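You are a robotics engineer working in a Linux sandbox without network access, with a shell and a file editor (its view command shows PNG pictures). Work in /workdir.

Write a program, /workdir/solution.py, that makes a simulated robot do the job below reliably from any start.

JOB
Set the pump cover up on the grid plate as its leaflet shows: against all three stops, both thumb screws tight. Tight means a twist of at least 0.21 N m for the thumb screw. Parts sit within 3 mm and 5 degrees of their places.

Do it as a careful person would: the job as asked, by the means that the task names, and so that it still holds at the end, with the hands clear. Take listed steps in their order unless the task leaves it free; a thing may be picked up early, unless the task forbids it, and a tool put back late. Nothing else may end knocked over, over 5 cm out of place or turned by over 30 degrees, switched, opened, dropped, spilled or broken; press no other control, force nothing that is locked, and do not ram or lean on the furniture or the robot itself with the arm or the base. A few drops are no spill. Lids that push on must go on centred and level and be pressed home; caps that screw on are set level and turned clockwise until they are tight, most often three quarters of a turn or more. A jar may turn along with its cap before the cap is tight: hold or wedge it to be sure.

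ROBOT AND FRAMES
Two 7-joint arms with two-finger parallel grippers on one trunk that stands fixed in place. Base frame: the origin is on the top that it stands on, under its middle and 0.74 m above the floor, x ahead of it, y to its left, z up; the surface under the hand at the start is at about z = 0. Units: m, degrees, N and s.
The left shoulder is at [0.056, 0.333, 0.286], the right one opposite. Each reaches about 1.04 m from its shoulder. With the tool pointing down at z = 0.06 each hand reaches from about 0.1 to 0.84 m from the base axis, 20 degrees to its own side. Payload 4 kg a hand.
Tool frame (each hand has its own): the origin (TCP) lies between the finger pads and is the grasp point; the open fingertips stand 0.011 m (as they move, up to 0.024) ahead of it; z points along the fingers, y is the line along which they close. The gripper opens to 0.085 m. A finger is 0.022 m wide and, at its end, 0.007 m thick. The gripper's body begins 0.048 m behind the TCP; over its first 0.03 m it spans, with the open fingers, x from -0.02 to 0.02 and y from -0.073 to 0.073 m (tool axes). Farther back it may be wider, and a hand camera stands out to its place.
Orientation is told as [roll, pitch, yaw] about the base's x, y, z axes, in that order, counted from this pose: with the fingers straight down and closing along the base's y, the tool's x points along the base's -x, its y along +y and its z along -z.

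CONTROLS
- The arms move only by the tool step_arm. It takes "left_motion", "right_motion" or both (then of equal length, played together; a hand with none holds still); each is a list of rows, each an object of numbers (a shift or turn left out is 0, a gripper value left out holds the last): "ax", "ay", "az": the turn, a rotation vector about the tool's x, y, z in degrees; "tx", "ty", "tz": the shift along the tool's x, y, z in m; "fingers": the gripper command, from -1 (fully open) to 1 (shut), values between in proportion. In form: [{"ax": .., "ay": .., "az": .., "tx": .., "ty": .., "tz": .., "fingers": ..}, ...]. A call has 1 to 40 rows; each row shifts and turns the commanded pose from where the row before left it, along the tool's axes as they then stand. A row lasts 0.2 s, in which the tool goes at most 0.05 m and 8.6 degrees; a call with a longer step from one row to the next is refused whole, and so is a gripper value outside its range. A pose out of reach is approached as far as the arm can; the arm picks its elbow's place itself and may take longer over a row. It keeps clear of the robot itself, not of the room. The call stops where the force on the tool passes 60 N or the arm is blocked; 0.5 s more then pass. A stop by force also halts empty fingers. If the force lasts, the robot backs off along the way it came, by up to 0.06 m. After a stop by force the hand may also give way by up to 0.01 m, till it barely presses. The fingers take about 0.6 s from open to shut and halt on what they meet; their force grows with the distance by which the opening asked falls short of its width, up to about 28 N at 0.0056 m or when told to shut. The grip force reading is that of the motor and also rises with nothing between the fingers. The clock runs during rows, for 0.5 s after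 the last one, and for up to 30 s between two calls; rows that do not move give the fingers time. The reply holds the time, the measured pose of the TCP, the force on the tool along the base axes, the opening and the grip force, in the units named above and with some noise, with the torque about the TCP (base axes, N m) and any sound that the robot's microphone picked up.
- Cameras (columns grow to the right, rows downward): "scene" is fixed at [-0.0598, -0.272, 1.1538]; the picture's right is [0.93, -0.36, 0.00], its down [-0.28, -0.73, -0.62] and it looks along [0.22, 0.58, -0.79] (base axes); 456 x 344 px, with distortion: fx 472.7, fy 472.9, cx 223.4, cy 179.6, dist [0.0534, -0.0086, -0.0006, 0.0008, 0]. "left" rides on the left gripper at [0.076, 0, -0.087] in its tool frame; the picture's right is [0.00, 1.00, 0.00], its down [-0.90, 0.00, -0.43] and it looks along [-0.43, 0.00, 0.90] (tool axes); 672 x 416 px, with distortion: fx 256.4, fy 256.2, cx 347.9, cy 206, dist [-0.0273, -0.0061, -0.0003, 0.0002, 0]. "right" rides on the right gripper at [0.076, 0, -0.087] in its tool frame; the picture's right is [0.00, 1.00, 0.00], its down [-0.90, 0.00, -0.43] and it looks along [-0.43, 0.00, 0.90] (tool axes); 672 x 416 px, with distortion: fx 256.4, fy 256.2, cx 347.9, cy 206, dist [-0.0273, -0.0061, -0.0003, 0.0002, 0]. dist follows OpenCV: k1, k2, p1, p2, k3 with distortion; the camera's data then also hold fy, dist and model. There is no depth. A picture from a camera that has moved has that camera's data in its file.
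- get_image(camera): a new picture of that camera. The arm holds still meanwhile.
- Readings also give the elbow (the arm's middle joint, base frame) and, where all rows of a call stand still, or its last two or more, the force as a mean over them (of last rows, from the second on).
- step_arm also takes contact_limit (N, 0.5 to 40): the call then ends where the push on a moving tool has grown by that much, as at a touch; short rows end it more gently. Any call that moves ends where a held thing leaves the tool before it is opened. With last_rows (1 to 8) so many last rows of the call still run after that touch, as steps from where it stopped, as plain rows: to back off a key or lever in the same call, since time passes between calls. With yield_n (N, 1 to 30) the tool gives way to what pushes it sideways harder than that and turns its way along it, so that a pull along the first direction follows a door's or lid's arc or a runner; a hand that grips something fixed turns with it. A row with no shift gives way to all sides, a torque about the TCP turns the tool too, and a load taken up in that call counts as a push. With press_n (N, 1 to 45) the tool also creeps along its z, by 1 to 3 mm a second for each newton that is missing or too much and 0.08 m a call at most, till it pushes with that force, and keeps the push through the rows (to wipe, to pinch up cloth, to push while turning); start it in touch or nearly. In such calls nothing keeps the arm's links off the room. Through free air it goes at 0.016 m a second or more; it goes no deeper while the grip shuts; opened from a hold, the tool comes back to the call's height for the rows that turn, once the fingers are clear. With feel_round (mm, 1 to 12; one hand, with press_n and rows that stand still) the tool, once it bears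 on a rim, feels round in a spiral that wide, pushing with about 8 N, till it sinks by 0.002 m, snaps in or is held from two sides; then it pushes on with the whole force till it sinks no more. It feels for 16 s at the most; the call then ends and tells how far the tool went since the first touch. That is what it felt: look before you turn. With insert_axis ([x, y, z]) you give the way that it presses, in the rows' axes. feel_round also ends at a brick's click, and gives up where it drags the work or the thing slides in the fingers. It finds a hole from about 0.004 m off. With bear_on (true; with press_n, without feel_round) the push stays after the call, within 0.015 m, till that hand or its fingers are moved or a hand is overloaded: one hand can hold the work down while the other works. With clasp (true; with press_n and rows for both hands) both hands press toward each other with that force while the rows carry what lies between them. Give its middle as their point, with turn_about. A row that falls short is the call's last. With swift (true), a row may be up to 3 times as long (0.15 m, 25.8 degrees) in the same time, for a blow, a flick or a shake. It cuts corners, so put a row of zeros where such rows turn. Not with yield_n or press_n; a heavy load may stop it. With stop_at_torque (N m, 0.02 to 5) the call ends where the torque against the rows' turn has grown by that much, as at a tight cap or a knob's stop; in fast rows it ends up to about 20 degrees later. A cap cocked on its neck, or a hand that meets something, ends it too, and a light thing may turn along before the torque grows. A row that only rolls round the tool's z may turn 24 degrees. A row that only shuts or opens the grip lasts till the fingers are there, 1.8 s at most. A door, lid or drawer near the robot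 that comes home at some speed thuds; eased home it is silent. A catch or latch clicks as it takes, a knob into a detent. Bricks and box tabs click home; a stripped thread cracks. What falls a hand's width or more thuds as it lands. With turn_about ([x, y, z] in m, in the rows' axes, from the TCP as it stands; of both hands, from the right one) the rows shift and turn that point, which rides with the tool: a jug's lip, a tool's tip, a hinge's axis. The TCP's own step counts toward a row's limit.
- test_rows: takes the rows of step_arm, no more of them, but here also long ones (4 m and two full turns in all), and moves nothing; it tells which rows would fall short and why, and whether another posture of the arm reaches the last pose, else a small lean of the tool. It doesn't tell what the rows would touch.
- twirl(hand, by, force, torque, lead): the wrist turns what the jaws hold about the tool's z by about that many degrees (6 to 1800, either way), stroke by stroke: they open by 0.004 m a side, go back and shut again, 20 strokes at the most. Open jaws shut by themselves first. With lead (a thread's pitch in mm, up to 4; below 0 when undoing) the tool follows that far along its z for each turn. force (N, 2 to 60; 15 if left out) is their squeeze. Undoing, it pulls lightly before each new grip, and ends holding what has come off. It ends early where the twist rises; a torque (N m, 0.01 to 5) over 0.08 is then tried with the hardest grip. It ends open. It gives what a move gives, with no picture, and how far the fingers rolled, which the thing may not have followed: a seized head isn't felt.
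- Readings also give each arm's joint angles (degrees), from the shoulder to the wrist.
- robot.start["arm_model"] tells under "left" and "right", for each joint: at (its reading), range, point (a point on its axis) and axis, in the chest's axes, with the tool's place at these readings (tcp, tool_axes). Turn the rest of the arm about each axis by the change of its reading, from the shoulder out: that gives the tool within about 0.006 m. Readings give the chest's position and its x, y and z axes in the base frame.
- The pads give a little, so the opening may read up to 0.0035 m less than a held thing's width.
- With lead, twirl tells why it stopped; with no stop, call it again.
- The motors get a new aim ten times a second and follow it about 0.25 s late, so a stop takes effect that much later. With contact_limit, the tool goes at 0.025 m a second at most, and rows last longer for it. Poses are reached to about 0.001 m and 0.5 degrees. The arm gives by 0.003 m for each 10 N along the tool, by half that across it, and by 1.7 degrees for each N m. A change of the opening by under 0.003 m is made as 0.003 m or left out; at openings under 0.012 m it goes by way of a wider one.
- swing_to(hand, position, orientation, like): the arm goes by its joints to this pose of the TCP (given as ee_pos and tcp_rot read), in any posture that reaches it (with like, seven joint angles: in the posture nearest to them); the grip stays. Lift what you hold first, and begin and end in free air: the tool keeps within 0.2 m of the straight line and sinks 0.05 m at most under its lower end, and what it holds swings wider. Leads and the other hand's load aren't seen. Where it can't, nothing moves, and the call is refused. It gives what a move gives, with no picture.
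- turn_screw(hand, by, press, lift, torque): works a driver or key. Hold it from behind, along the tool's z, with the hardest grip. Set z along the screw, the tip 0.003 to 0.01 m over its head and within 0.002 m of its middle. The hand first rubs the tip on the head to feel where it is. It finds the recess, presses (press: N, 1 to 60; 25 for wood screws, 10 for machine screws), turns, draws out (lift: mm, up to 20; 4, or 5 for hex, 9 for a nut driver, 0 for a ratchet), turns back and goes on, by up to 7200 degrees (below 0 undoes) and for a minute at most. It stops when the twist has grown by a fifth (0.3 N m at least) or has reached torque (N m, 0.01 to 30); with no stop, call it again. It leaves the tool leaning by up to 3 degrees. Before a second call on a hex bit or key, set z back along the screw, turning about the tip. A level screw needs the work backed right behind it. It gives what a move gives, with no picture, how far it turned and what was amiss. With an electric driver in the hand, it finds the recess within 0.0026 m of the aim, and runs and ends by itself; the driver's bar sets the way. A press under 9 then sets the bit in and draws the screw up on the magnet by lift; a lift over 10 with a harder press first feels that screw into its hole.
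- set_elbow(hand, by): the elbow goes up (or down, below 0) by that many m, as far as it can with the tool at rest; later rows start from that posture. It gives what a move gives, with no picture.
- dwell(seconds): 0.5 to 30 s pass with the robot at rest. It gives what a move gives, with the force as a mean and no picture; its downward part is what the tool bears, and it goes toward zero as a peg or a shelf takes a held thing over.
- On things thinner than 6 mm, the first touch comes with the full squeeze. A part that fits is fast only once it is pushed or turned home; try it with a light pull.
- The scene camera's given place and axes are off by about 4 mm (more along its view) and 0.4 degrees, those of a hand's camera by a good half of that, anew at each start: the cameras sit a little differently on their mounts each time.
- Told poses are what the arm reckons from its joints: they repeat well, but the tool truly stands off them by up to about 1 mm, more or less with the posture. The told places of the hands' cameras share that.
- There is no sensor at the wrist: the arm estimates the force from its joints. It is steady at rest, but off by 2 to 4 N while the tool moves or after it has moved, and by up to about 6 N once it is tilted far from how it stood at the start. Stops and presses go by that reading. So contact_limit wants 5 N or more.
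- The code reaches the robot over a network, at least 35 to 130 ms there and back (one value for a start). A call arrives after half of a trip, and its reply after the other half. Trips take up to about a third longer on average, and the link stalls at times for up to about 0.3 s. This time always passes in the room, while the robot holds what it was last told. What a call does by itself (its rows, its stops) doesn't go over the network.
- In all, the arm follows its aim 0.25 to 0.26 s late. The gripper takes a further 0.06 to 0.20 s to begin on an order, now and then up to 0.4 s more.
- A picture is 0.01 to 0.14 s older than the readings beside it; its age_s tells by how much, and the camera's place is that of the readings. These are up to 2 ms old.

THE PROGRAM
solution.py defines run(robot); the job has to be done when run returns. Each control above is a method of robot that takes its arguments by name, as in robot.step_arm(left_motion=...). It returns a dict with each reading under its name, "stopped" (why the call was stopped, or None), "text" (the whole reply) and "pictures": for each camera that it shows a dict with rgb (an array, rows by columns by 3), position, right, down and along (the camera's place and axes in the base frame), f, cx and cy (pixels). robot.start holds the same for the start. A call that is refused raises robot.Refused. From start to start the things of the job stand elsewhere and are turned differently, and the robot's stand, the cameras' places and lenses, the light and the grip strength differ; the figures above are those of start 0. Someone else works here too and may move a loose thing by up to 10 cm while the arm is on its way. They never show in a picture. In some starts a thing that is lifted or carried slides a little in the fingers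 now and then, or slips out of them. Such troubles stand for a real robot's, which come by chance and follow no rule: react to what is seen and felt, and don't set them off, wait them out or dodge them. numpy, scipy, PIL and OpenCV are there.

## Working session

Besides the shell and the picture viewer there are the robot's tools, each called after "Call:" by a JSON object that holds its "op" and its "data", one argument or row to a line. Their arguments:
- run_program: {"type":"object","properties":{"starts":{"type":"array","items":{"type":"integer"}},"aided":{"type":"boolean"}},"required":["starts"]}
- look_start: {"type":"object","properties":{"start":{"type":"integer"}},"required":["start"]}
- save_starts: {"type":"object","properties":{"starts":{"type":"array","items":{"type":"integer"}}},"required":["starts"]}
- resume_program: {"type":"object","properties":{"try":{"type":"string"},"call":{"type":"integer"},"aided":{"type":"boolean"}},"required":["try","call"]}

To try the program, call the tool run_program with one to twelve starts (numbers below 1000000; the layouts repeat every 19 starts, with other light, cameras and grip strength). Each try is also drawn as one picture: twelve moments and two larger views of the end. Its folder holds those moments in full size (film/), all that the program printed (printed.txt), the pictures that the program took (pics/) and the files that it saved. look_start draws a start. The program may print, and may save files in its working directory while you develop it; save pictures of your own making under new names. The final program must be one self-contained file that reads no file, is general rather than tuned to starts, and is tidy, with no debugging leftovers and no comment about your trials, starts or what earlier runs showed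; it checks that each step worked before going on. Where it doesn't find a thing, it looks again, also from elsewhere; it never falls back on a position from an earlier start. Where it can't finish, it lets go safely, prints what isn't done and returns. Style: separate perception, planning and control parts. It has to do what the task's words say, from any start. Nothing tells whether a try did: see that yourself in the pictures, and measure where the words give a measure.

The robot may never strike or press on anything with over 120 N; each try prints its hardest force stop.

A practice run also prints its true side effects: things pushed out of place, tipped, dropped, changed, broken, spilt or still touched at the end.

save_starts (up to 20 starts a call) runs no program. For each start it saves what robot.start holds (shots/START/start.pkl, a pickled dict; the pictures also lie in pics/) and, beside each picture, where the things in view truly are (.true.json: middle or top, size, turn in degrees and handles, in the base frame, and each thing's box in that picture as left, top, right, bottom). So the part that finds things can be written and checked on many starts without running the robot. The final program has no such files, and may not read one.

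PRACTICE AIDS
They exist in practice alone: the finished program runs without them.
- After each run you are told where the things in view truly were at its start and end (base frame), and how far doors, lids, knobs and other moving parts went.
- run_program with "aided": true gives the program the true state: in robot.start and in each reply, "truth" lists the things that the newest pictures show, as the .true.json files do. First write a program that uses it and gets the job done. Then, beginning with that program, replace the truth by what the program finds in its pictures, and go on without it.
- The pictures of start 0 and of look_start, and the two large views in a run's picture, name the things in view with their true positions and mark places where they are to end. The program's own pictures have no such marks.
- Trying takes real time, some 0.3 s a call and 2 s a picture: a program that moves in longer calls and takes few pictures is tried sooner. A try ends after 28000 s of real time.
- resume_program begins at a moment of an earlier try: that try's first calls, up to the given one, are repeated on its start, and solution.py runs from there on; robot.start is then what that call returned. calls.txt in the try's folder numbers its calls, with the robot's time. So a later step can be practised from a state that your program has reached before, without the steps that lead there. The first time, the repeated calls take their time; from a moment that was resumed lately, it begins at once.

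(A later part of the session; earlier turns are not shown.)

```bash
cd /workdir && cat src/22_parts.py
```

```text
# ======================================================================================
# Perception: fitting a part's shape to pictures
# ======================================================================================

@dataclass
class Outline:
    """Points on the edges that a part shows in a view, with the normals that lead off it. At an
    edge of a glossy flank, the flank's width in pixels is given; elsewhere that is infinite."""
    points: np.ndarray
    pixels: np.ndarray
    normals: np.ndarray
    bare: np.ndarray
    flank: np.ndarray
    shown: float


def trace(corners, pixels, spacing):
    """Evenly spaced points round a convex figure: their places, pixels and outward normals."""
    order = cv2.convexHull(pixels.astype(np.float32), returnPoints=False)[:, 0]
    corners, pixels = corners[order], pixels[order]
    steps = np.roll(pixels, -1, 0) - pixels
    lengths = np.maximum(np.linalg.norm(steps, axis=1), 1e-6)
    normals = steps[:, ::-1] * [1, -1] / lengths[:, None]
    ends = np.cumsum(lengths)
    at = np.arange(0, ends[-1], max(spacing, ends[-1] / 150))
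    i = np.searchsorted(ends, at)
    share = (1 - (ends[i] - at) / lengths[i])[:, None]
    points = corners[i] + share * (np.roll(corners, -1, 0) - corners)[i]
    return points, pixels[i] + share * steps[i], normals[i], (normals, (normals * pixels).sum(1))


def beyond(figure, pixels):
    """How far pixels lie outside a traced figure."""
    sides, limits = figure[-1]
    return (pixels @ sides.T - limits).max(1)


def near_end(kind, piece, pose, view):
    """The end of a round piece that faces a view from about along its axis, or else None. In such
    a view its flank mirrors what is round it, and shows little of its paint."""
    facing = unit(view.pose.p - pose(piece.mean(0))) @ pose.axis
    if kind.flat or abs(facing) < 0.85:
        return None
    heights = piece[:, 2] * np.sign(facing)
    return piece[heights > heights.max() - 0.0065]


def outline(kind, pose, view, with_bare=False, spacing=2.0):
    def traced(piece, spacing=spacing):
        return trace(pose(piece), view.pixels(pose(piece)), spacing)

    figures, rows = [traced(piece) for piece in kind.pieces], []
    depths = [np.linalg.norm(pose(piece.mean(0)) - view.pose.p) for piece in kind.pieces]
    for i, piece in enumerate(kind.pieces if with_bare else kind.painted):
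        points, pixels, normals, _ = figures[i]
        bare, flank = i >= len(kind.painted), np.full(len(points), np.inf)
        end = None if bare else near_end(kind, piece, pose, view)
        if end is not None:
            width = beyond(traced(end), pixels)
            flank[width > 1.0] = width[width > 1.0]
        keep = flank > 2.5
        for j, figure in enumerate(figures):
            if j != i and (bare or j < len(kind.painted) or depths[j] < depths[i]):
                keep &= beyond(figure, pixels) > 1.0
        rows.append((points[keep], pixels[keep], normals[keep], np.full(keep.sum(), bare), flank[keep]))
    if unit(view.pose.p - pose.p) @ pose.axis > 0.45:
        for x, y, z, radius in kind.holes:
            points, pixels, normals, _ = traced(lathe((z, radius), at=(x, y), sides=24), spacing / 2)
            rows.append((points, pixels, -normals, np.zeros(len(points), bool), np.full(len(points), np.inf)))
    columns = [np.concatenate(column) for column in zip(*rows)]
    keep = sample(view.free, columns[1]) > 0
    return Outline(*(column[keep] for column in columns), keep.mean() if len(keep) else 0.0)


def find_edges(view, paint, line, reach):
    """How far along each normal the part's edge is seen, in pixels, and how plainly."""
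    ticks = np.arange(-reach - 2, reach + 2.1, 0.5)
    probes = line.pixels[:, None] + ticks[:, None] * line.normals[:, None]
    painted = sample(view.paints[paint], probes) / 255.0
    colours = sample(view.rgb, probes).astype(np.float32)
    falls = painted[:, 1:-7] - painted[:, 7:-1]
    changes = np.linalg.norm(colours[:, 2:-6] - colours[:, 6:-2], axis=-1)
    plain, flank = changes / (changes + 35), line.flank[:, None]
    strength = np.where(line.bare[:, None], plain, np.maximum(falls, 0.85 * plain * np.isfinite(flank)))
    strength *= ticks[4:-4] > 1.9 - flank
    best = (strength * (1 - 0.4 * (ticks[4:-4] / (reach + 0.5)) ** 2)).argmax(1)
    rows = np.arange(len(best))
    across = colours[rows[:, None], best[:, None] + np.arange(9)] ** 2.2
    span = across[:, :1] - across[:, -1:]
    inside = np.clip(((across - across[:, -1:]) * span).sum(-1) / ((span ** 2).sum(-1) + 1), 0, 1)
    offsets = ticks[best + 4] + np.where(line.bare, 0, np.clip(0.5 * inside.sum(1) - 2.25, -1, 1))
    return offsets, np.clip(strength[rows, best], 0, 1)


LOOSE = np.array([0.01, 0.01, 0.01, 0.4, 0.4, 0.4])
ON_BENCH = np.array([0.01, 0.01, 0.0005, 1e-4, 1e-4, 0.2])
HELD_FAST = np.array([0.0008, 0.0003, 0.0005, 0.005, 0.01, 0.01])
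SLIDING = np.array([0.0002, 0.0003, 0.003, 0.003, 0.003, 0.003])
SWINGING = np.array([0.002, 0.0003, 0.003, 0.005, 0.05, 0.01])
SET_DOWN = np.array([0.002, 0.002, 0.001, 0.02, 0.02, 0.05])
COARSE, FINE = (9, 6, 4, 2.5), (3, 2, 1.5)


def fit(kind, pose, views, reaches, spread=LOOSE, frame=np.eye(3)):
    """The pose that lays the part's outline on the views. The spread tells how far it is
    expected to shift along and turn about the frame's axes."""
    turn = np.kron(np.eye(2), frame)
    prior = turn @ np.diag(1 / np.asarray(spread) ** 2) @ turn.T
    moved = np.zeros(6)
    for reach in reaches:
        pivot, rows = pose(kind.middle), []
        for view in views:
            line = outline(kind, pose, view, with_bare=reach < 2.5)
            if len(line.points) > 5:
                offsets, strength = find_edges(view, kind.paint, line, reach)
                local = view.pose.inverse()(line.points)
                slant = -(line.normals * local[:, :2]).sum(1) / local[:, 2]
                pull = np.column_stack([line.normals, slant]) @ view.pose.R.T * view.lens.focal[0] / local[:, 2:]
                weight = ramp(strength, 0.25, 0.7) * np.where(line.bare, 0.5, 1) * 100 / (40 + len(offsets))
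                rows.append((np.hstack([pull, np.cross(line.points - pivot, pull)]), offsets, weight))
        if not rows:
            break
        J, offsets, weight = (np.concatenate(column) for column in zip(*rows))
        step = np.zeros(6)
        for width in (reach, reach / 2, reach / 3):
            trust = weight / (1 + ((offsets - J @ step) / width) ** 2) ** 2
            step = np.linalg.solve((J.T * trust) @ J + prior, (J.T * trust) @ offsets - prior @ moved)
        moved += step
        turned = rotation(step[3:]) @ pose.R
        pose = Pose(pivot + step[:3] - turned @ kind.middle, turned)
    return pose


def support(kind, pose, view, reach=1.0, bare=False):
    """The share of the painted or bare outline that a view bears out, or None if little shows."""
    line = outline(kind, pose, view, with_bare=bare)
    if line.shown < 0.4 or (line.bare == bare).sum() < 4:
        return None
    offsets, strength = find_edges(view, kind.paint, line, reach)
    return float((ramp(strength, 0.2, 0.6) * (np.abs(offsets) < reach + 0.5))[line.bare == bare].mean())


def likeness(kind, pose, view):
    """The area over which a view's paints suit the part, less that where they don't: in square
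    metres, and as a share of the part's painted area."""
    height = pose.inverse()(view.pose.p)[2]
    shapes = [(piece, 2) for piece in kind.bare]
    for piece in kind.painted:
        end = near_end(kind, piece, pose, view)
        shapes += [(piece, 1)] if end is None else [(piece, 4), (end, 1)]
    shapes.sort(key=lambda shape: -abs(shape[0][:, 2].mean() - height))
    shapes += [(lathe((z, r), at=(x, y), sides=12), 3) for x, y, z, r in kind.holes]
    figures = [view.pixels(pose(piece)) for piece, _ in shapes]
    spread = np.concatenate(figures)
    low, high = (np.clip(edge, 0, view.lens.shape[::-1]).astype(int) for edge in (spread.min(0), spread.max(0) + 2))
    if (high <= low).any():
        return 0.0, 0.0
    window = np.s_[low[1]:high[1], low[0]:high[0]]
    canvas = np.zeros_like(view.free[window])
    for figure, (_, value) in zip(figures, shapes):
        cv2.fillConvexPoly(canvas, cv2.convexHull(((figure - low) * 8).astype(np.int32)), value, shift=3)
    canvas *= view.free[window]
    paint, bench = view.paints[kind.paint][window] / 255, view.paints["bench"][window] / 255
    canvas[(canvas == 4) & (paint > 0.5)] = 1
    core = cv2.erode((canvas == 1).astype(np.uint8), np.ones((3, 3), np.uint8), borderValue=0) > 0
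    area = ((2 * paint - 1)[core].sum() + (0.4 - 1.4 * paint - 0.8 * bench)[canvas == 2].sum()
            + 2 * (1 - 2 * paint)[canvas == 3].sum())
    return area / view.scale(pose(kind.middle)) ** 2, min(area / (core.sum() + 5), 1.2)


def most_of(values):
    """The mean of the better two thirds, which allows for some views being blocked."""
    values = sorted(value for value in values if value is not None)
    return float(np.mean(values[len(values) // 3:])) if values else 0.0


def agreement(kind, pose, views, **options):
    return most_of(support(kind, pose, view, **options) for view in views)


def filling(kind, pose, views):
    return most_of(likeness(kind, pose, view)[1] for view in views)


def around(point, span=0.03):
    return point + [(span, 0, 0), (-span, 0, 0), (0, span, 0), (0, -span, 0), (0, 0, 0.03)]


def best_views(views, point, count):
    """Views that show a point from near by and from different sides."""
    worth = {view: view.sees(around(point)).mean() ** 3 * ramp(unit(view.pose.p - point)[2], 0.2, 0.5)
             / np.linalg.norm(view.pose.p - point) for view in views if view.sees(point)}
    chosen = []
    while worth and len(chosen) < count:
        chosen.append(max(worth, key=worth.get))
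        del worth[chosen[-1]]
        for view in worth:
            worth[view] *= 0.4 + 0.6 * ramp(angle_between(view.pose.p - point, chosen[-1].pose.p - point), 0, 0.6)
    return chosen


def centred(kind, point, R):
    return Pose(point - R @ kind.middle, R)


def tilt_of(pose):
    return float(np.degrees(angle_between(pose.axis, UP)))


def resting_tilts(kind):
    """The tilts at which a part rests on a level face, each with how far a fit may be off it."""
    if kind.flat:
        return [(0.0, 7)] + [(90.0, 7)] * (kind is STRAP)
    return [(0.0, 6), (kind.lying, 4)] + [(180.0, 6)] * (kind is not POST)


def oddness(kind, pose):
    """How unlikely it is for a part to be at rest in this pose."""
    tilt, lowest = tilt_of(pose), pose(kind.corners)[:, 2].min()
    if tilt < 12 and not kind.flat:
        astray = max(-lowest, lowest - 0.024, 0)
    else:
        astray = min(abs(lowest - level) + 0.002 * (level > 0) for level in (0, PLATE_TOP, .02, .024, .036, .044))
    leaning = tilt > 0.5 if kind.flat else all(abs(tilt - resting) > 0.5 for resting, _ in resting_tilts(kind))
    teetering = not kind.flat and min(tilt, 180 - tilt) < 25
    return leaning * (0.12 + 0.1 * teetering) + max(astray - 0.0015, 0) / 0.025


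def merit(kind, pose, views):
    """How well a pose explains the views."""
    worth = 0.6 * agreement(kind, pose, views) + 0.4 * filling(kind, pose, views) - oddness(kind, pose)
    if kind.bare and tilt_of(pose) > 45:
        worth += (0.6 if kind is SCREW else 0.2) * (agreement(kind, pose, views, bare=True) - 0.6)
    return worth


def level_across(pose):
    return unit(np.cross(UP, pose.axis) + [1e-9, 0, 0])


def tilted(kind, pose, tilt):
    return centred(kind, pose(kind.middle), rotation(level_across(pose) * np.radians(tilt - tilt_of(pose))) @ pose.R)


def fit_resting(kind, pose, views, tilt, reaches):
    """The best pose at a given tilt."""
    across = level_across(pose)
    frame = np.column_stack([across, np.cross(UP, across), UP])
    turns = [1e-4, 0.3 if kind is TOWER and 45 < tilt < 135 else 1e-4, 0.4]
    return fit(kind, tilted(kind, pose, tilt), views, reaches, [.01, .01, .01, *turns], frame)


def refine(kind, pose, views, reaches=FINE):
    """The best pose near a rough one; it is level where the part seems to rest on something level."""
    if kind is TOWER:
        pose = max((fit(kind, Pose(pose.p, pose.R @ turn_about(2, spin)), views, reaches)
                    for spin in np.radians([0, 20, 40])), key=lambda spun: agreement(kind, spun, views))
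    starts = [pose]
    if kind is SCREW and 45 < tilt_of(pose) < 135:
        starts += [tilted(kind, pose, tilt_of(pose) + change) for change in (-18, -9, 9, 18)]
    free = max((fit(kind, start, views, reaches) for start in starts), key=lambda p: merit(kind, p, views))
    tilt, leeway = min(resting_tilts(kind), key=lambda pair: abs(pair[0] - tilt_of(free)))
    fits = [fit_resting(kind, start, views, tilt, FINE) for start in (free, pose)]
    fits += [free] * (abs(tilt_of(free) - tilt) > leeway / 2)
    return max(fits, key=lambda candidate: merit(kind, candidate, views))


def right_way_round(kind, pose, views):
    """Of a part whose paint looks alike from both ends, the pose that the rest of it bears out."""
    if kind not in (REST, STOP, POST, STRAP):
        return pose
    swapped = centred(kind, pose(kind.middle), pose.R @ turn_about(2 if kind.flat else 1, np.pi))
    return max(pose, refine(kind, swapped, views), key=lambda candidate: merit(kind, candidate, views))


# ======================================================================================
# Perception: finding the parts
# ======================================================================================

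BENCH_LOW, BENCH_HIGH = np.array([LEFT_WALL, FRONT_EDGE, -PLATE_TOP]), np.array([TAPE + 0.1, BACK_WALL, 0.08])
SURE = 0.5


class Votes:
    """For the cells of a box over the bench, which share of the views show each paint there."""
    CELL = 0.004

    def __init__(self, views, plate, low=BENCH_LOW, high=BENCH_HIGH):
        low, high = np.maximum(low, BENCH_LOW), np.minimum(high, BENCH_HIGH)
        ticks = [np.arange(a + self.CELL / 2, b, self.CELL) for a, b in zip(low, high)]
        self.plate, self.cells = plate, plate(np.stack(np.meshgrid(*ticks, indexing="ij"), -1))
        flat = self.cells.reshape(-1, 3)
        counts = np.zeros((len(PAINTS), len(flat)), np.uint8)
        open_air = np.flatnonzero(room_heights(plate, flat) < flat[:, 2] + 0.025)
        for view in views:
            near = open_air[((flat[open_air] - view.pose.p) ** 2).sum(1) < 0.6 ** 2]
            near = near[~behind_leaflet(plate, flat[near], view.pose.p)]
            counts[sample(view.labels, view.pixels(flat[near]), cv2.INTER_NEAREST), near] += 1
        self.counts = counts.reshape((-1,) + self.cells.shape[:3])
        self.seen = self.counts[1:].sum(0, dtype=np.uint8)

    def share(self, paint):
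        count = self.counts[PAINTS.index(paint)].astype(np.float32)
        return (count >= 2) * count / (self.seen + np.float32(0.5))

    def blobs(self, kind):
        """Places where a part of this kind may be, the likeliest first. The cover shows by its bore."""
        solid = ramp(self.share("black" if kind is COVER else kind.paint), 0.3, 0.85)
        dense = ndimage.gaussian_filter(solid, 1.5, mode="constant")
        dense -= 1.5 * ndimage.uniform_filter(solid, (17, 17, 3))
        if kind is COVER:
            dense *= ramp(ndimage.uniform_filter(self.share("grey")[..., :2].mean(-1), 17), 0.2, 0.5)[..., None]
        span = 9 if kind is STRAP else 5
        for _ in range(24 if kind is TOWER else 8):
            peak = np.unravel_index(dense.argmax(), dense.shape)
            if dense[peak] < 0.05:
                return
            box = tuple(slice(max(i - span, 0), i + span + 1) for i in peak)
            yield np.average(self.cells[box].reshape(-1, 3), 0, solid[box].ravel() ** 2 + 1e-9)
            apart = np.linalg.norm((self.cells[box[:2]] - self.cells[peak])[..., :2], axis=-1)
            dense[box[:2]] *= apart > span * self.CELL


def guesses(kind, point):
    """Rough poses for a part whose paint was seen round a point."""
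    if kind is COVER:
        base = 0.0 if point[2] < 0.045 else point[2] - 0.03
        return [level_pose(*point[:2], base, yaw) for yaw in np.radians(range(0, 360, 12))]
    if kind is STRAP:
        yaws = turn_about(2, np.radians(range(0, 180, 15)))
        tips = [turn_about(axis, np.radians(tip)) for axis, tip in ((0, 90), (0, 45), (0, -45), (1, 25), (1, -25))]
        return ([centred(kind, point + along * R[:, 0], R) for R in yaws for along in (-0.012, 0, 0.012)]
                + [centred(kind, point, R @ tip) for R in yaws for tip in tips])
    ends = 180 if kind in (REST, STOP, POST) else 360
    tilts = [kind.lying] + [45, 130] * (kind in (SCREW, TOWER))
    turns = [turn_about(2, yaw) @ turn_about(1, tilt) for yaw in np.radians(range(0, ends, 30)) for tilt in np.radians(tilts)]
    bulk = np.array([0, 0, 0.067]) if kind is TOWER else kind.middle
    return [Pose(point - R @ bulk, R) for R in [np.eye(3), *turns] + [turn_about(1, np.pi)] * (kind is not POST)]


def buried(kind, pose, blocks):
    """The share of a part that a pose would put inside the plate or a holder, other than in a hole."""
    if tilt_of(pose) < 15 and not kind.flat:
        return 0.0
    return sum(block.covers(pose(kind.some_skin(200)), -0.002).mean() for block in blocks)


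def grounded(kind, pose):
    """A part that lies about as low as the bench is laid exactly on it."""
    lowest = pose(kind.corners)[:, 2].min()
    return pose.shifted(-lowest * UP) if abs(lowest) < 0.0035 and (kind.flat or tilt_of(pose) > 45) else pose


def leaning_in_hole(pose, plate):
    """A screw that seems to stand upright just beside a hole of the plate in fact leans in it."""
    head = pose(SCREW.middle)
    way = min(head - plate(GRID_POINTS), key=np.linalg.norm)
    if tilt_of(pose) < 12 and 0.0025 < np.linalg.norm(way[:2]) < 0.01:
        return centred(SCREW, head, rotation(np.cross(pose.axis, unit(way))) @ pose.R)
    return pose


def identify(kind, point, views, blocks, expected=()):
    """The best pose for a part of this kind near a point, and how well it explains the views."""
    def worth(pose):
        return merit(kind, pose, views) - 3 * buried(kind, pose, blocks)

    views = best_views(views, point, 4)
    if len(views) < 2:
        return None, 0.0
    rough = sorted((pose for pose in guesses(kind, point) if buried(kind, pose, blocks) < 0.15 or kind.flat),
                   key=lambda pose: -most_of(likeness(kind, pose, view)[0] for view in views))
    if filling(kind, rough[0], views) < 0.05:
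        return None, 0.0
    sorts = [pose.yaw // (np.pi / 2) if kind is COVER else round(tilt_of(pose)) for pose in rough]
    rough = [pose for i, pose in enumerate(rough) if sorts[:i].count(sorts[i]) < 3]
    poses = [fit_resting(kind, pose, views, tilt_of(pose), COARSE) for pose in rough]
    poses = sorted((pose for pose in poses if agreement(kind, pose, views) > 0.35), key=worth)
    poses = poses[-2:] + [pose for pose in poses[:-2] if kind is STRAP and tilt_of(pose) < 1][-1:]
    poses = [right_way_round(kind, refine(kind, pose, views, COARSE[2:] + FINE[1:]), views)
             for pose in [*poses, *expected]]
    return max(((grounded(kind, pose), worth(pose)) for pose in poses), key=lambda pair: pair[1], default=(None, 0.0))


def find_parts(kind, votes, views, blocks, known):
    """The parts of a kind that the views show, apart from known ones, each with its merit."""
    taken, found = [part for part in known if part.kind is kind], []
    for point in votes.blobs(kind):
        if not any(part.covers(point, 0.003) for part in taken):
            in_sight = [view for view in views if not behind_leaflet(votes.plate, point, view.pose.p)]
            pose, sureness = identify(kind, point, in_sight, blocks)
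            if sureness > SURE and not any(part.covers(pose(kind.middle), 0.002) for part in taken):
                taken.append(Part(kind, pose))
                found.append((sureness, taken[-1]))
    return found


def between_pads(kind, held):
    """A part's pose in the tool frame once the pads have centred it and laid it along themselves."""
    if kind is STRAP:
        normal = held.R[:, np.abs(held.R[1]).argmax()]
        R = rotation(np.cross(normal, [0, np.sign(normal[1]), 0])) @ held.R
        return centred(kind, held(kind.middle) * [1, 0, 1], R)
    along = held.axis
    if abs(along[1]) > 0.7:
        return held
    R = rotation(np.cross(along, unit(along * [1, 0, 1]))) @ held.R
    nearest = held.p - along * (held.p @ along) if kind is not COVER else held.p
    return Pose(nearest * [1, 0, 1] + R @ held.R.T @ (held.p - nearest), R)


def in_hand(kind, held, view, downs):
    """A held part's pose in the tool frame, or None if the view does not show it there. One view
    can't tell depth, so the part is only taken to have slid in one of the ways that were down while
    it was carried. A flat part, whose outline tells more, may also have swung between the pads."""
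    def fitted(shift, swing, spread, frame=np.eye(3)):
        start = view.tool * Pose(shift, turn_about(1, swing)) * held
        pose = fit(kind, start, [view], COARSE[2:] + FINE, spread, view.tool.R @ frame)
        moved = np.linalg.norm(pose(kind.middle) - (view.tool * held)(kind.middle))
        return (support(kind, pose, view) or 0.0) + 0.5 * likeness(kind, pose, view)[1] - 10 * moved - 0.1 * bool(swing), pose

    view = view if kind is TOWER else view.with_free(np.ones_like(view.free))
    across = np.array([0.0, 1.0, 0.0])
    fits = [] if len(downs) else [fitted(np.zeros(3), 0.0, HELD_FAST)]
    for down in (unit(down * [1, 0, 1]) for down in downs):
        frame = np.column_stack([np.cross(across, down), across, down])
        fits += [fitted(by * down, 0.0, SLIDING, frame) for by in np.arange(0, 0.015, 0.0035)]
        if kind.flat and max(worth for worth, _ in fits) < 1.0:
            fits += [fitted(by * down, swing, SWINGING, frame)
                     for by in (0, 0.005) for swing in np.radians([-30, -18, -6, 6, 18, 30])]
    worth, pose = max(fits, key=lambda pair: pair[0])
    return view.tool.inverse() * pose if worth > 0.3 else None


def still_there(kind, pose, views):
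    """The pose of a part that is thought to be about here, or None if the views don't bear that out."""
    spins = np.radians([0, -20, 20] if kind is TOWER else [0])
    fits = [fit(kind, Pose(pose.p, pose.R @ turn_about(2, spin)), views, COARSE[1:] + FINE + FINE[1:], SET_DOWN)
            for spin in spins]
    pose = max(fits, key=lambda fitted: agreement(kind, fitted, views))
    return pose if filling(kind, pose, views) + agreement(kind, pose, views) > 0.8 else None
```

```bash
cd /workdir && cat src/30_arm.py src/32_room.py
```

```text
# ======================================================================================
# Planning: the robot's body
# ======================================================================================

class Chain:
    """Kinematics of one arm. Every method takes arrays of postures, in radians."""
    AXIS_OF_JOINT = (2, 1, 2, 1, 2, 1, 2)

    def __init__(self, model, chest):
        self.limits = np.radians(model["range"])
        carry, points, self.signs = ORIGIN, [], np.ones(7)
        for i, index in enumerate(self.AXIS_OF_JOINT):
            point, axis = chest + model["point"][i], unit(model["axis"][i])
            points.append(carry(point))
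            self.signs[i] = np.sign((carry.R @ axis)[index])
            back = rotation(-axis * np.radians(model["at"][i]))
            carry = carry * Pose(point - back @ point, back)
        points.append(carry(chest + model["tcp"]))
        self.base, self.shoulder = points[0], points[1]
        self.links = np.diff(points, axis=0)
        self.tool_axes = np.round(carry.R @ np.transpose(model["tool_axes"]))
        self.upper, self.fore, self.hand = np.diff(np.array(points)[1::2, 2])

    def forward(self, q):
        """The joints' points and the TCP, the joints' axes and the tool's orientation."""
        R = np.broadcast_to(np.eye(3), q.shape[:-1] + (3, 3))
        points, axes = [np.broadcast_to(self.base, q.shape[:-1] + (3,))], []
        for i, index in enumerate(self.AXIS_OF_JOINT):
            axes.append(R[..., index] * self.signs[i])
            R = R @ turn_about(index, q[..., i] * self.signs[i])
            points.append(points[-1] + R @ self.links[i])
        return np.stack(points, -2), np.stack(axes, -2), R @ self.tool_axes

    def tool(self, q):
        points, _, R = self.forward(q)
        return Pose(points[-1], R)

    def solve(self, q, p, R, rounds=4):
        """The postures nearest to q that reach these poses, and whether they do."""
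        for step in range(rounds + 1):
            points, axes, now = self.forward(q)
            turn = 0.5 * np.cross(now, R, axis=-2).sum(-1)
            error = np.concatenate([p - points[:, -1], 0.3 * turn], -1)
            if step == rounds:
                return q, np.linalg.norm(error, axis=-1) < 5e-4
            J = np.concatenate([np.cross(axes, points[:, -1:] - points[:, :-1]), 0.3 * axes], -1)
            gain = np.linalg.solve(J.transpose(0, 2, 1) @ J + 2e-5 * np.eye(6), error[..., None])
            q = q + np.clip((J @ gain)[..., 0], -0.4, 0.4)

    def elbow_rise(self, q):
        """1 where the elbow is as high as it can be for its wrist, -1 where it is as low."""
        points = self.forward(q)[0]
        along = unit(points[..., 5, :] - self.shoulder)
        out, above = (unit(v - along * (v * along).sum(-1, keepdims=True)) for v in (points[..., 3, :] - self.shoulder, UP))
        return (out * above).sum(-1)

    def slack(self, q):
        """How far the joint that is nearest to an end of its range is from it."""
        return np.minimum(q - self.limits[:, 0], self.limits[:, 1] - q).min(-1)

    def postures(self, p, R, swivels=np.radians(np.arange(-104, 105, 16))):
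        """Postures for several tool poses, each with the index of the pose it reaches."""
        reach = p - self.hand * R[..., 2] - self.shoulder
        span = np.linalg.norm(reach, axis=-1)
        index = np.flatnonzero((span < self.upper + self.fore - 0.004) & (span > 0.235))
        index, swivel, arm_flip, wrist_flip = (
            a.ravel() for a in np.meshgrid(index, swivels, [1, -1], [1, -1], indexing="ij"))
        reach, span = reach[index], span[index, None]
        along = reach / span
        above = unit(UP - along * along[:, 2:])
        out = np.cos(swivel)[:, None] * above + np.sin(swivel)[:, None] * np.cross(along, above)
        foot = (self.upper ** 2 - self.fore ** 2 + span ** 2) / (2 * span)
        elbow = along * foot + out * np.sqrt(np.maximum(self.upper ** 2 - foot ** 2, 0))
        q = np.zeros((len(index), 7))

        def aim(direction, flip):
            return (np.arctan2(flip * direction[:, 1], flip * direction[:, 0]),
                    flip * np.arccos(np.clip(direction[:, 2], -1, 1)))

        q[:, 0], q[:, 1] = aim(elbow / self.upper, arm_flip)
        frame = turn_about(2, q[:, 0]) @ turn_about(1, q[:, 1])
        q[:, 2], q[:, 3] = aim(np.einsum("nji,nj->ni", frame, unit(reach - elbow)), 1)
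        frame = frame @ turn_about(2, q[:, 2]) @ turn_about(1, q[:, 3])
        left = frame.transpose(0, 2, 1) @ R[index] @ self.tool_axes.T
        q[:, 4], q[:, 5] = aim(left[..., 2], wrist_flip)
        q[:, 6] = np.arctan2(wrist_flip * left[:, 2, 1], -wrist_flip * left[:, 2, 0])
        q *= self.signs
        keep = self.slack(q) > 0
        index = index[keep]
        q, reached = self.solve(q[keep], p[index], R[index])
        keep = reached & (self.slack(q) > MIN_SLACK)
        return q[keep], index[keep]


MIN_SLACK = np.radians(4.0)
FULL_OPENING = 0.085
CAMERA_IN_TOOL = Pose(np.array([0.076, 0.0, -0.087]), rotation([0, -0.445, 0]) @ turn_about(2, np.pi / 2))

# Balls that cover the robot: (x, y, z, radius), or for an arm (joint, share of the way to
# the next joint, radius).
ARM_BALLS = np.array(
    [(1, s, r) for s, r in ((0, .068), (.33, .058), (.66, .05))]
    + [(2, s, r) for s, r in ((0, .05), (.33, .052), (.66, .06))]
    + [(3, s, r) for s, r in ((0, .068), (.33, .058), (.66, .048))]
    + [(4, s, r) for s, r in ((0, .042), (.5, .048))]
    + [(5, s, r) for s, r in ((0, .052), (.3, .046), (.6, .042))])
HAND_BALLS = np.array(
    [(0, 0, -.16, .042), (0, 0, -.12, .042), (.05, .022, -.152, .032), (.05, -.022, -.152, .032),
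     (.082, 0, -.098, .022), (-.042, 0, -.1, .024), (0, 0, -.075, .028)])
MAST_BALLS = np.array(
    [(0, 0, z, .046) for z in (.015, .055)]
    + [(x, 0, .092, .028) for x in np.arange(-.09, .07, .025)]
    + [(-.163 * s, 0, .1 + .62 * s, .026) for s in np.linspace(0, 1, 22)]
    + [(-.15, 0, .8, .05), (-.13, 0, .86, .07)])


def fingertip(opening):
    """How far the fingertips stand ahead of the TCP."""
    return min(0.024, np.sqrt(0.0571 ** 2 - (opening / 2 - 0.0049) ** 2) - 0.032)


def half_span(opening):
    """How far the knuckles stand out to either side."""
    return 0.062 + 0.011 * opening / FULL_OPENING


def hand_boxes(opening):
    """The gripper as boxes (low corner, high corner) in the tool frame, fingertips first."""
    half, tip, knuckle = opening / 2, fingertip(opening), half_span(opening)
    pairs = [((-.011, half, tip - .037), (.011, half + .008, tip)),
             ((-.008, half + .008, tip - .037), (.008, half + .0128, tip - .0065)),
             ((-.0195, half, tip - .062), (.0195, half + .032, tip - .038))]
    boxes = []
    for low, high in pairs:
        boxes += [(low, high), ((low[0], -high[1], low[2]), (high[0], -low[1], high[2]))]
    boxes += [((-.02, -knuckle, -.1), (.02, knuckle, -.048)),
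              ((-.037, -.037, -.18), (.037, .037, -.097)),
              ((-.056, -.02, -.119), (-.03, .02, -.082)),
              ((.035, -.045, -.17), (.077, .045, -.135)),
              ((.066, -.015, -.114), (.1, .015, -.081))]
    return np.array(boxes)


@lru_cache(maxsize=None)
def hand_skin(opening, coarseness=1):
    """Points on the gripper, and how far each has to stay above whatever lies below it."""
    points, gaps = [], []
    for i, box in enumerate(hand_boxes(opening)):
        finger = i < 4
        points.append(box_skin(*box, coarseness * (0.0056 if finger else 0.011)))
        gaps.append(np.full(len(points[-1]), 0.0008 if finger else 0.004))
    return np.concatenate(points), np.concatenate(gaps)


def carry_all(p, R, points):
    """The same points as each of several poses carries them."""
    return p[:, None] + points @ R.transpose(0, 2, 1)


def ball_gaps(centres, radii, balls):
    """The least gap between each of several sets of balls and one fixed set."""
    squares = ((centres ** 2).sum(-1)[..., None] - 2 * centres @ balls[:, :3].T
               + (balls[:, :3] ** 2).sum(-1))
    return (np.sqrt(np.maximum(squares, 0)) - radii[:, None] - balls[:, 3]).min((-1, -2))


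def finger_balls(opening):
    half, tip = opening / 2, fingertip(opening)
    balls = np.array([(0, half + .004, tip - .006, .013), (0, half + .006, tip - .026, .014),
                      (0, half + .013, tip - .054, .025), (0, half_span(opening) - .03, -.078, .032)])
    return np.concatenate([balls, balls * [1, -1, 1, 1]])


def body_balls(chain, q, fingers):
    """Centres and radii of the balls that cover an arm and its hand, given those of fingers and load."""
    points, _, R = chain.forward(q)
    joint, share = ARM_BALLS[:, 0].astype(int), ARM_BALLS[:, 1:2]
    arm = points[:, joint] * (1 - share) + points[:, joint + 1] * share
    hand = np.concatenate([HAND_BALLS, fingers])
    return (np.concatenate([arm, carry_all(points[:, -1], R, hand[:, :3])], 1),
            np.concatenate([ARM_BALLS[:, 2], hand[:, 3]]))


def column_balls(chain):
    return np.array([(*chain.base[:2], z, 0.052) for z in np.arange(0.02, 0.25, 0.032)])


# ======================================================================================
# Planning: free space and paths
# ======================================================================================

TRAVEL_FLOOR, REAR = 0.11, -0.22
VIA_BEND = 0.72     # at the corners of a path the wrist is well bent, since it may have passed through straight
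# The robot sets its elbow a little differently from a plan, so the arm keeps farther off the walls there.
ELBOW_PLAY = 0.02 * ramp(np.abs(ARM_BALLS[:, 0] + ARM_BALLS[:, 1] - 3), 1.5, 0)


class FreeSpace:
    """Where one arm, with its load, is clear of the room and of the rest of the robot."""

    def __init__(self, chain, plate, other_chain, other_posture, fingers):
        self.chain, self.plate, self.fingers = chain, plate, fingers
        centres, radii = body_balls(other_chain, other_posture[None], finger_balls(FULL_OPENING))
        self.fixed = np.concatenate(
            [MAST_BALLS, column_balls(other_chain), np.column_stack([centres[0], radii])])
        self.column = column_balls(chain)

    def gaps(self, q, floor=0.0):
        """The least gap in each posture, with the hand kept above the floor height. The unseen room
        behind the robot is out of bounds, and so is a hanging elbow, to which the robot does not swing."""
        centres, radii = body_balls(self.chain, q, self.fingers)
        arm = len(ARM_BALLS)
        undersides = centres[..., 2] - radii
        folded = (np.linalg.norm(centres[:, arm - 2:, None] - centres[:, None, :6], axis=-1)
                  - radii[arm - 2:, None] - radii[:6])
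        gaps = [ball_gaps(centres[:, 1:], radii[1:], self.fixed),
                ball_gaps(centres[:, 6:], radii[6:], self.column),
                folded.min((1, 2)), undersides[:, :arm - 1].min(1) - 0.06,
                (centres[..., 0] - radii).min(1) - REAR, 0.15 * self.chain.elbow_rise(q) - 0.005]
        if floor:
            gaps.append(undersides[:, arm - 1:].min(1) - floor + 0.02)
        if self.plate is not None:
            radii[:arm] += ELBOW_PLAY
            gaps.append((wall_gaps(self.plate, centres[:, 1:]) - radii[1:]).min(1))
        return np.min(gaps, 0)

    def floor_lift(self, q):
        """How far the hand has to rise from each posture to be at travelling height."""
        centres, radii = body_balls(self.chain, q, self.fingers)
        return TRAVEL_FLOOR + 0.003 - (centres[..., 2] - radii)[:, len(ARM_BALLS) - 1:].min(1)

    def detour(self, starts, ends):
        """A cost for straight moves of the joints that take the tool far off its way, or that are not clear."""
        q = starts + np.linspace(0, 1, 7)[:, None, None] * (ends - starts)
        blocked = self.gaps(q[1:-1].reshape(-1, 7)).reshape(5, -1).min(0) < 0.01
        return 8 * np.maximum(straying(self.chain.forward(q)[0][..., -1, :]) - 0.04, 0) + 2.5 * blocked

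    def path(self, start, goal):
        """Postures that lead from start to goal by clear straight moves of the joints, or None.
        Routes branch out from both ends until two of them meet."""
        ends = np.array([start, goal])
        tightest = self.gaps(ends, TRAVEL_FLOOR) - 0.004

        def clear(q):
            least = (tightest + 0.03 * np.abs(q[:, None] - ends).max(-1)).min(1)
            return self.gaps(q, TRAVEL_FLOOR) > np.minimum(least, 0.015)

        if headway(clear, ends[:1], ends[1:])[0] == 1:
            return [goal]
        chance = np.random.default_rng(0)
        low, high = (self.chain.limits + [0.1, -0.1]).T
        trees = [[start]], [[goal]]
        for spread in (0.15, 0.3, 0.5, 0.8) + (1.2, 0.6, 2.0) * 6:
            vias = start + chance.uniform(0, 1, (120, 1)) * (goal - start)
            vias = np.clip(vias + chance.normal(0, spread, vias.shape), low, high)
            vias = vias[(self.gaps(vias, TRAVEL_FLOOR) > 0.02) & (straightness(vias, VIA_BEND) == 0)]
            if len(vias):
                heads, tails = (branch_out(clear, tree, vias) for tree in trees)
                routes = [head + tail[-2::-1] for head, tail in zip(heads, tails) if head and tail]
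                if routes:
                    return cut_short(clear, min(routes, key=self.length), chance)
        return None

    def length(self, route):
        """The cost of a route, for the joints and for the tool."""
        q = np.concatenate([np.linspace(a, b, 6) for a, b in zip(route, route[1:])])
        return travel(*route) + 4 * straying(self.chain.forward(q)[0][:, -1])


def headway(clear, starts, ends):
    """Which share of each straight move from a start to its end is clear."""
    starts, ends = np.broadcast_arrays(starts, ends)
    count = 2 + int(np.abs(ends - starts).max() / 0.06)
    passed = np.zeros(len(starts), int)
    for first in range(0, count, 8):
        alive = np.flatnonzero(passed == first)
        if len(alive):
            shares = np.arange(first + 1, min(first + 8, count) + 1)[:, None] / count
            q = starts[alive, None] + shares * (ends - starts)[alive, None]
            passed[alive] += np.logical_and.accumulate(clear(q.reshape(-1, 7)).reshape(len(alive), -1), 1).sum(1)
    return passed / count


def branch_out(clear, tree, vias):
    """Adds routes that lead towards the vias, and returns for each via the route to it, or None."""
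    tips = np.array([route[-1] for route in tree])
    nearest = travel(vias[:, None], tips).argmin(1)
    arrivals = []
    for i, via, share in zip(nearest, vias, headway(clear, tips[nearest], vias)):
        tip = via if share == 1 else tips[i] + 0.7 * share * (via - tips[i])
        if share > 0.05 and straightness(tip, VIA_BEND) == 0:
            tree.append(tree[i] + [tip])
        arrivals.append(tree[-1] if share == 1 else None)
    return arrivals


def cut_short(clear, route, chance):
    """The corners of a route after its start, once those that are needless have been left out
    and the others drawn in as far as they go."""
    for _ in range(4):
        corners, at = route[:1], 0
        while at < len(route) - 1:
            shares = headway(clear, route[at][None], np.array(route[at + 1:]))
            at += 1 + np.flatnonzero(shares == 1).max(initial=0)
            corners.append(route[at])
        route = corners
        for i in range(1, len(route) - 1):
            before, corner, after = route[i - 1:i + 2]
            options = corner + chance.uniform(0, 1, (40, 7)) ** 2 * ((before + after) / 2 - corner)
            passable = headway(clear, before[None], options) + headway(clear, options, after[None]) == 2
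            options = options[passable & (straightness(options, VIA_BEND) == 0)]
            route[i] = min([corner, *options], key=lambda option: travel(before, option, after))
    return route[1:]


def travel(*postures):
    """The cost of going through these postures: mostly the turn of the busiest joint."""
    steps = [np.abs(b - a) for a, b in zip(postures, postures[1:])]
    return sum(step.max(-1) + 0.15 * step.sum(-1) for step in steps)


def straightness(q, bend=0.55):
    """Above zero where the elbow or the wrist is nearly straight: the robot may not find such a posture."""
    return np.maximum(bend - np.abs(q[..., 5]), 0) + np.maximum(0.4 - q[..., 3], 0)


def over_backwards(q):
    """Where the shoulder is turned round and bent back: there is seldom a clear way into such a posture."""
    return (q[..., 1] < 0) & (np.abs(q[..., 0]) > 1.6)


def halfway(start, end):
    options = start + np.array([.5, .4, .6, .3, .7, .2, .8])[:, None] * (end - start)
    return options[straightness(options, VIA_BEND).argmin()]


def straying(track):
    """How far the points of a track get from the straight way between its ends."""
    way = track[-1] - track[0]
    shares = ((track - track[0]) * way).sum(-1, keepdims=True) / ((way * way).sum(-1, keepdims=True) + 1e-9)
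    return np.linalg.norm(track - track[0] - np.clip(shares, 0, 1) * way, axis=-1).max(0)


def swings(chain, start, end):
    """A straight move of the joints, cut into pieces in which the tool strays little."""
    track = chain.forward(np.linspace(start, end, 15))[0][:, -1]
    if straying(track) < 0.14 and track[:, 2].min() > min(track[0, 2], track[-1, 2]) - 0.035:
        return [end]
    middle = halfway(start, end)
    return swings(chain, start, middle) + swings(chain, middle, end)
```

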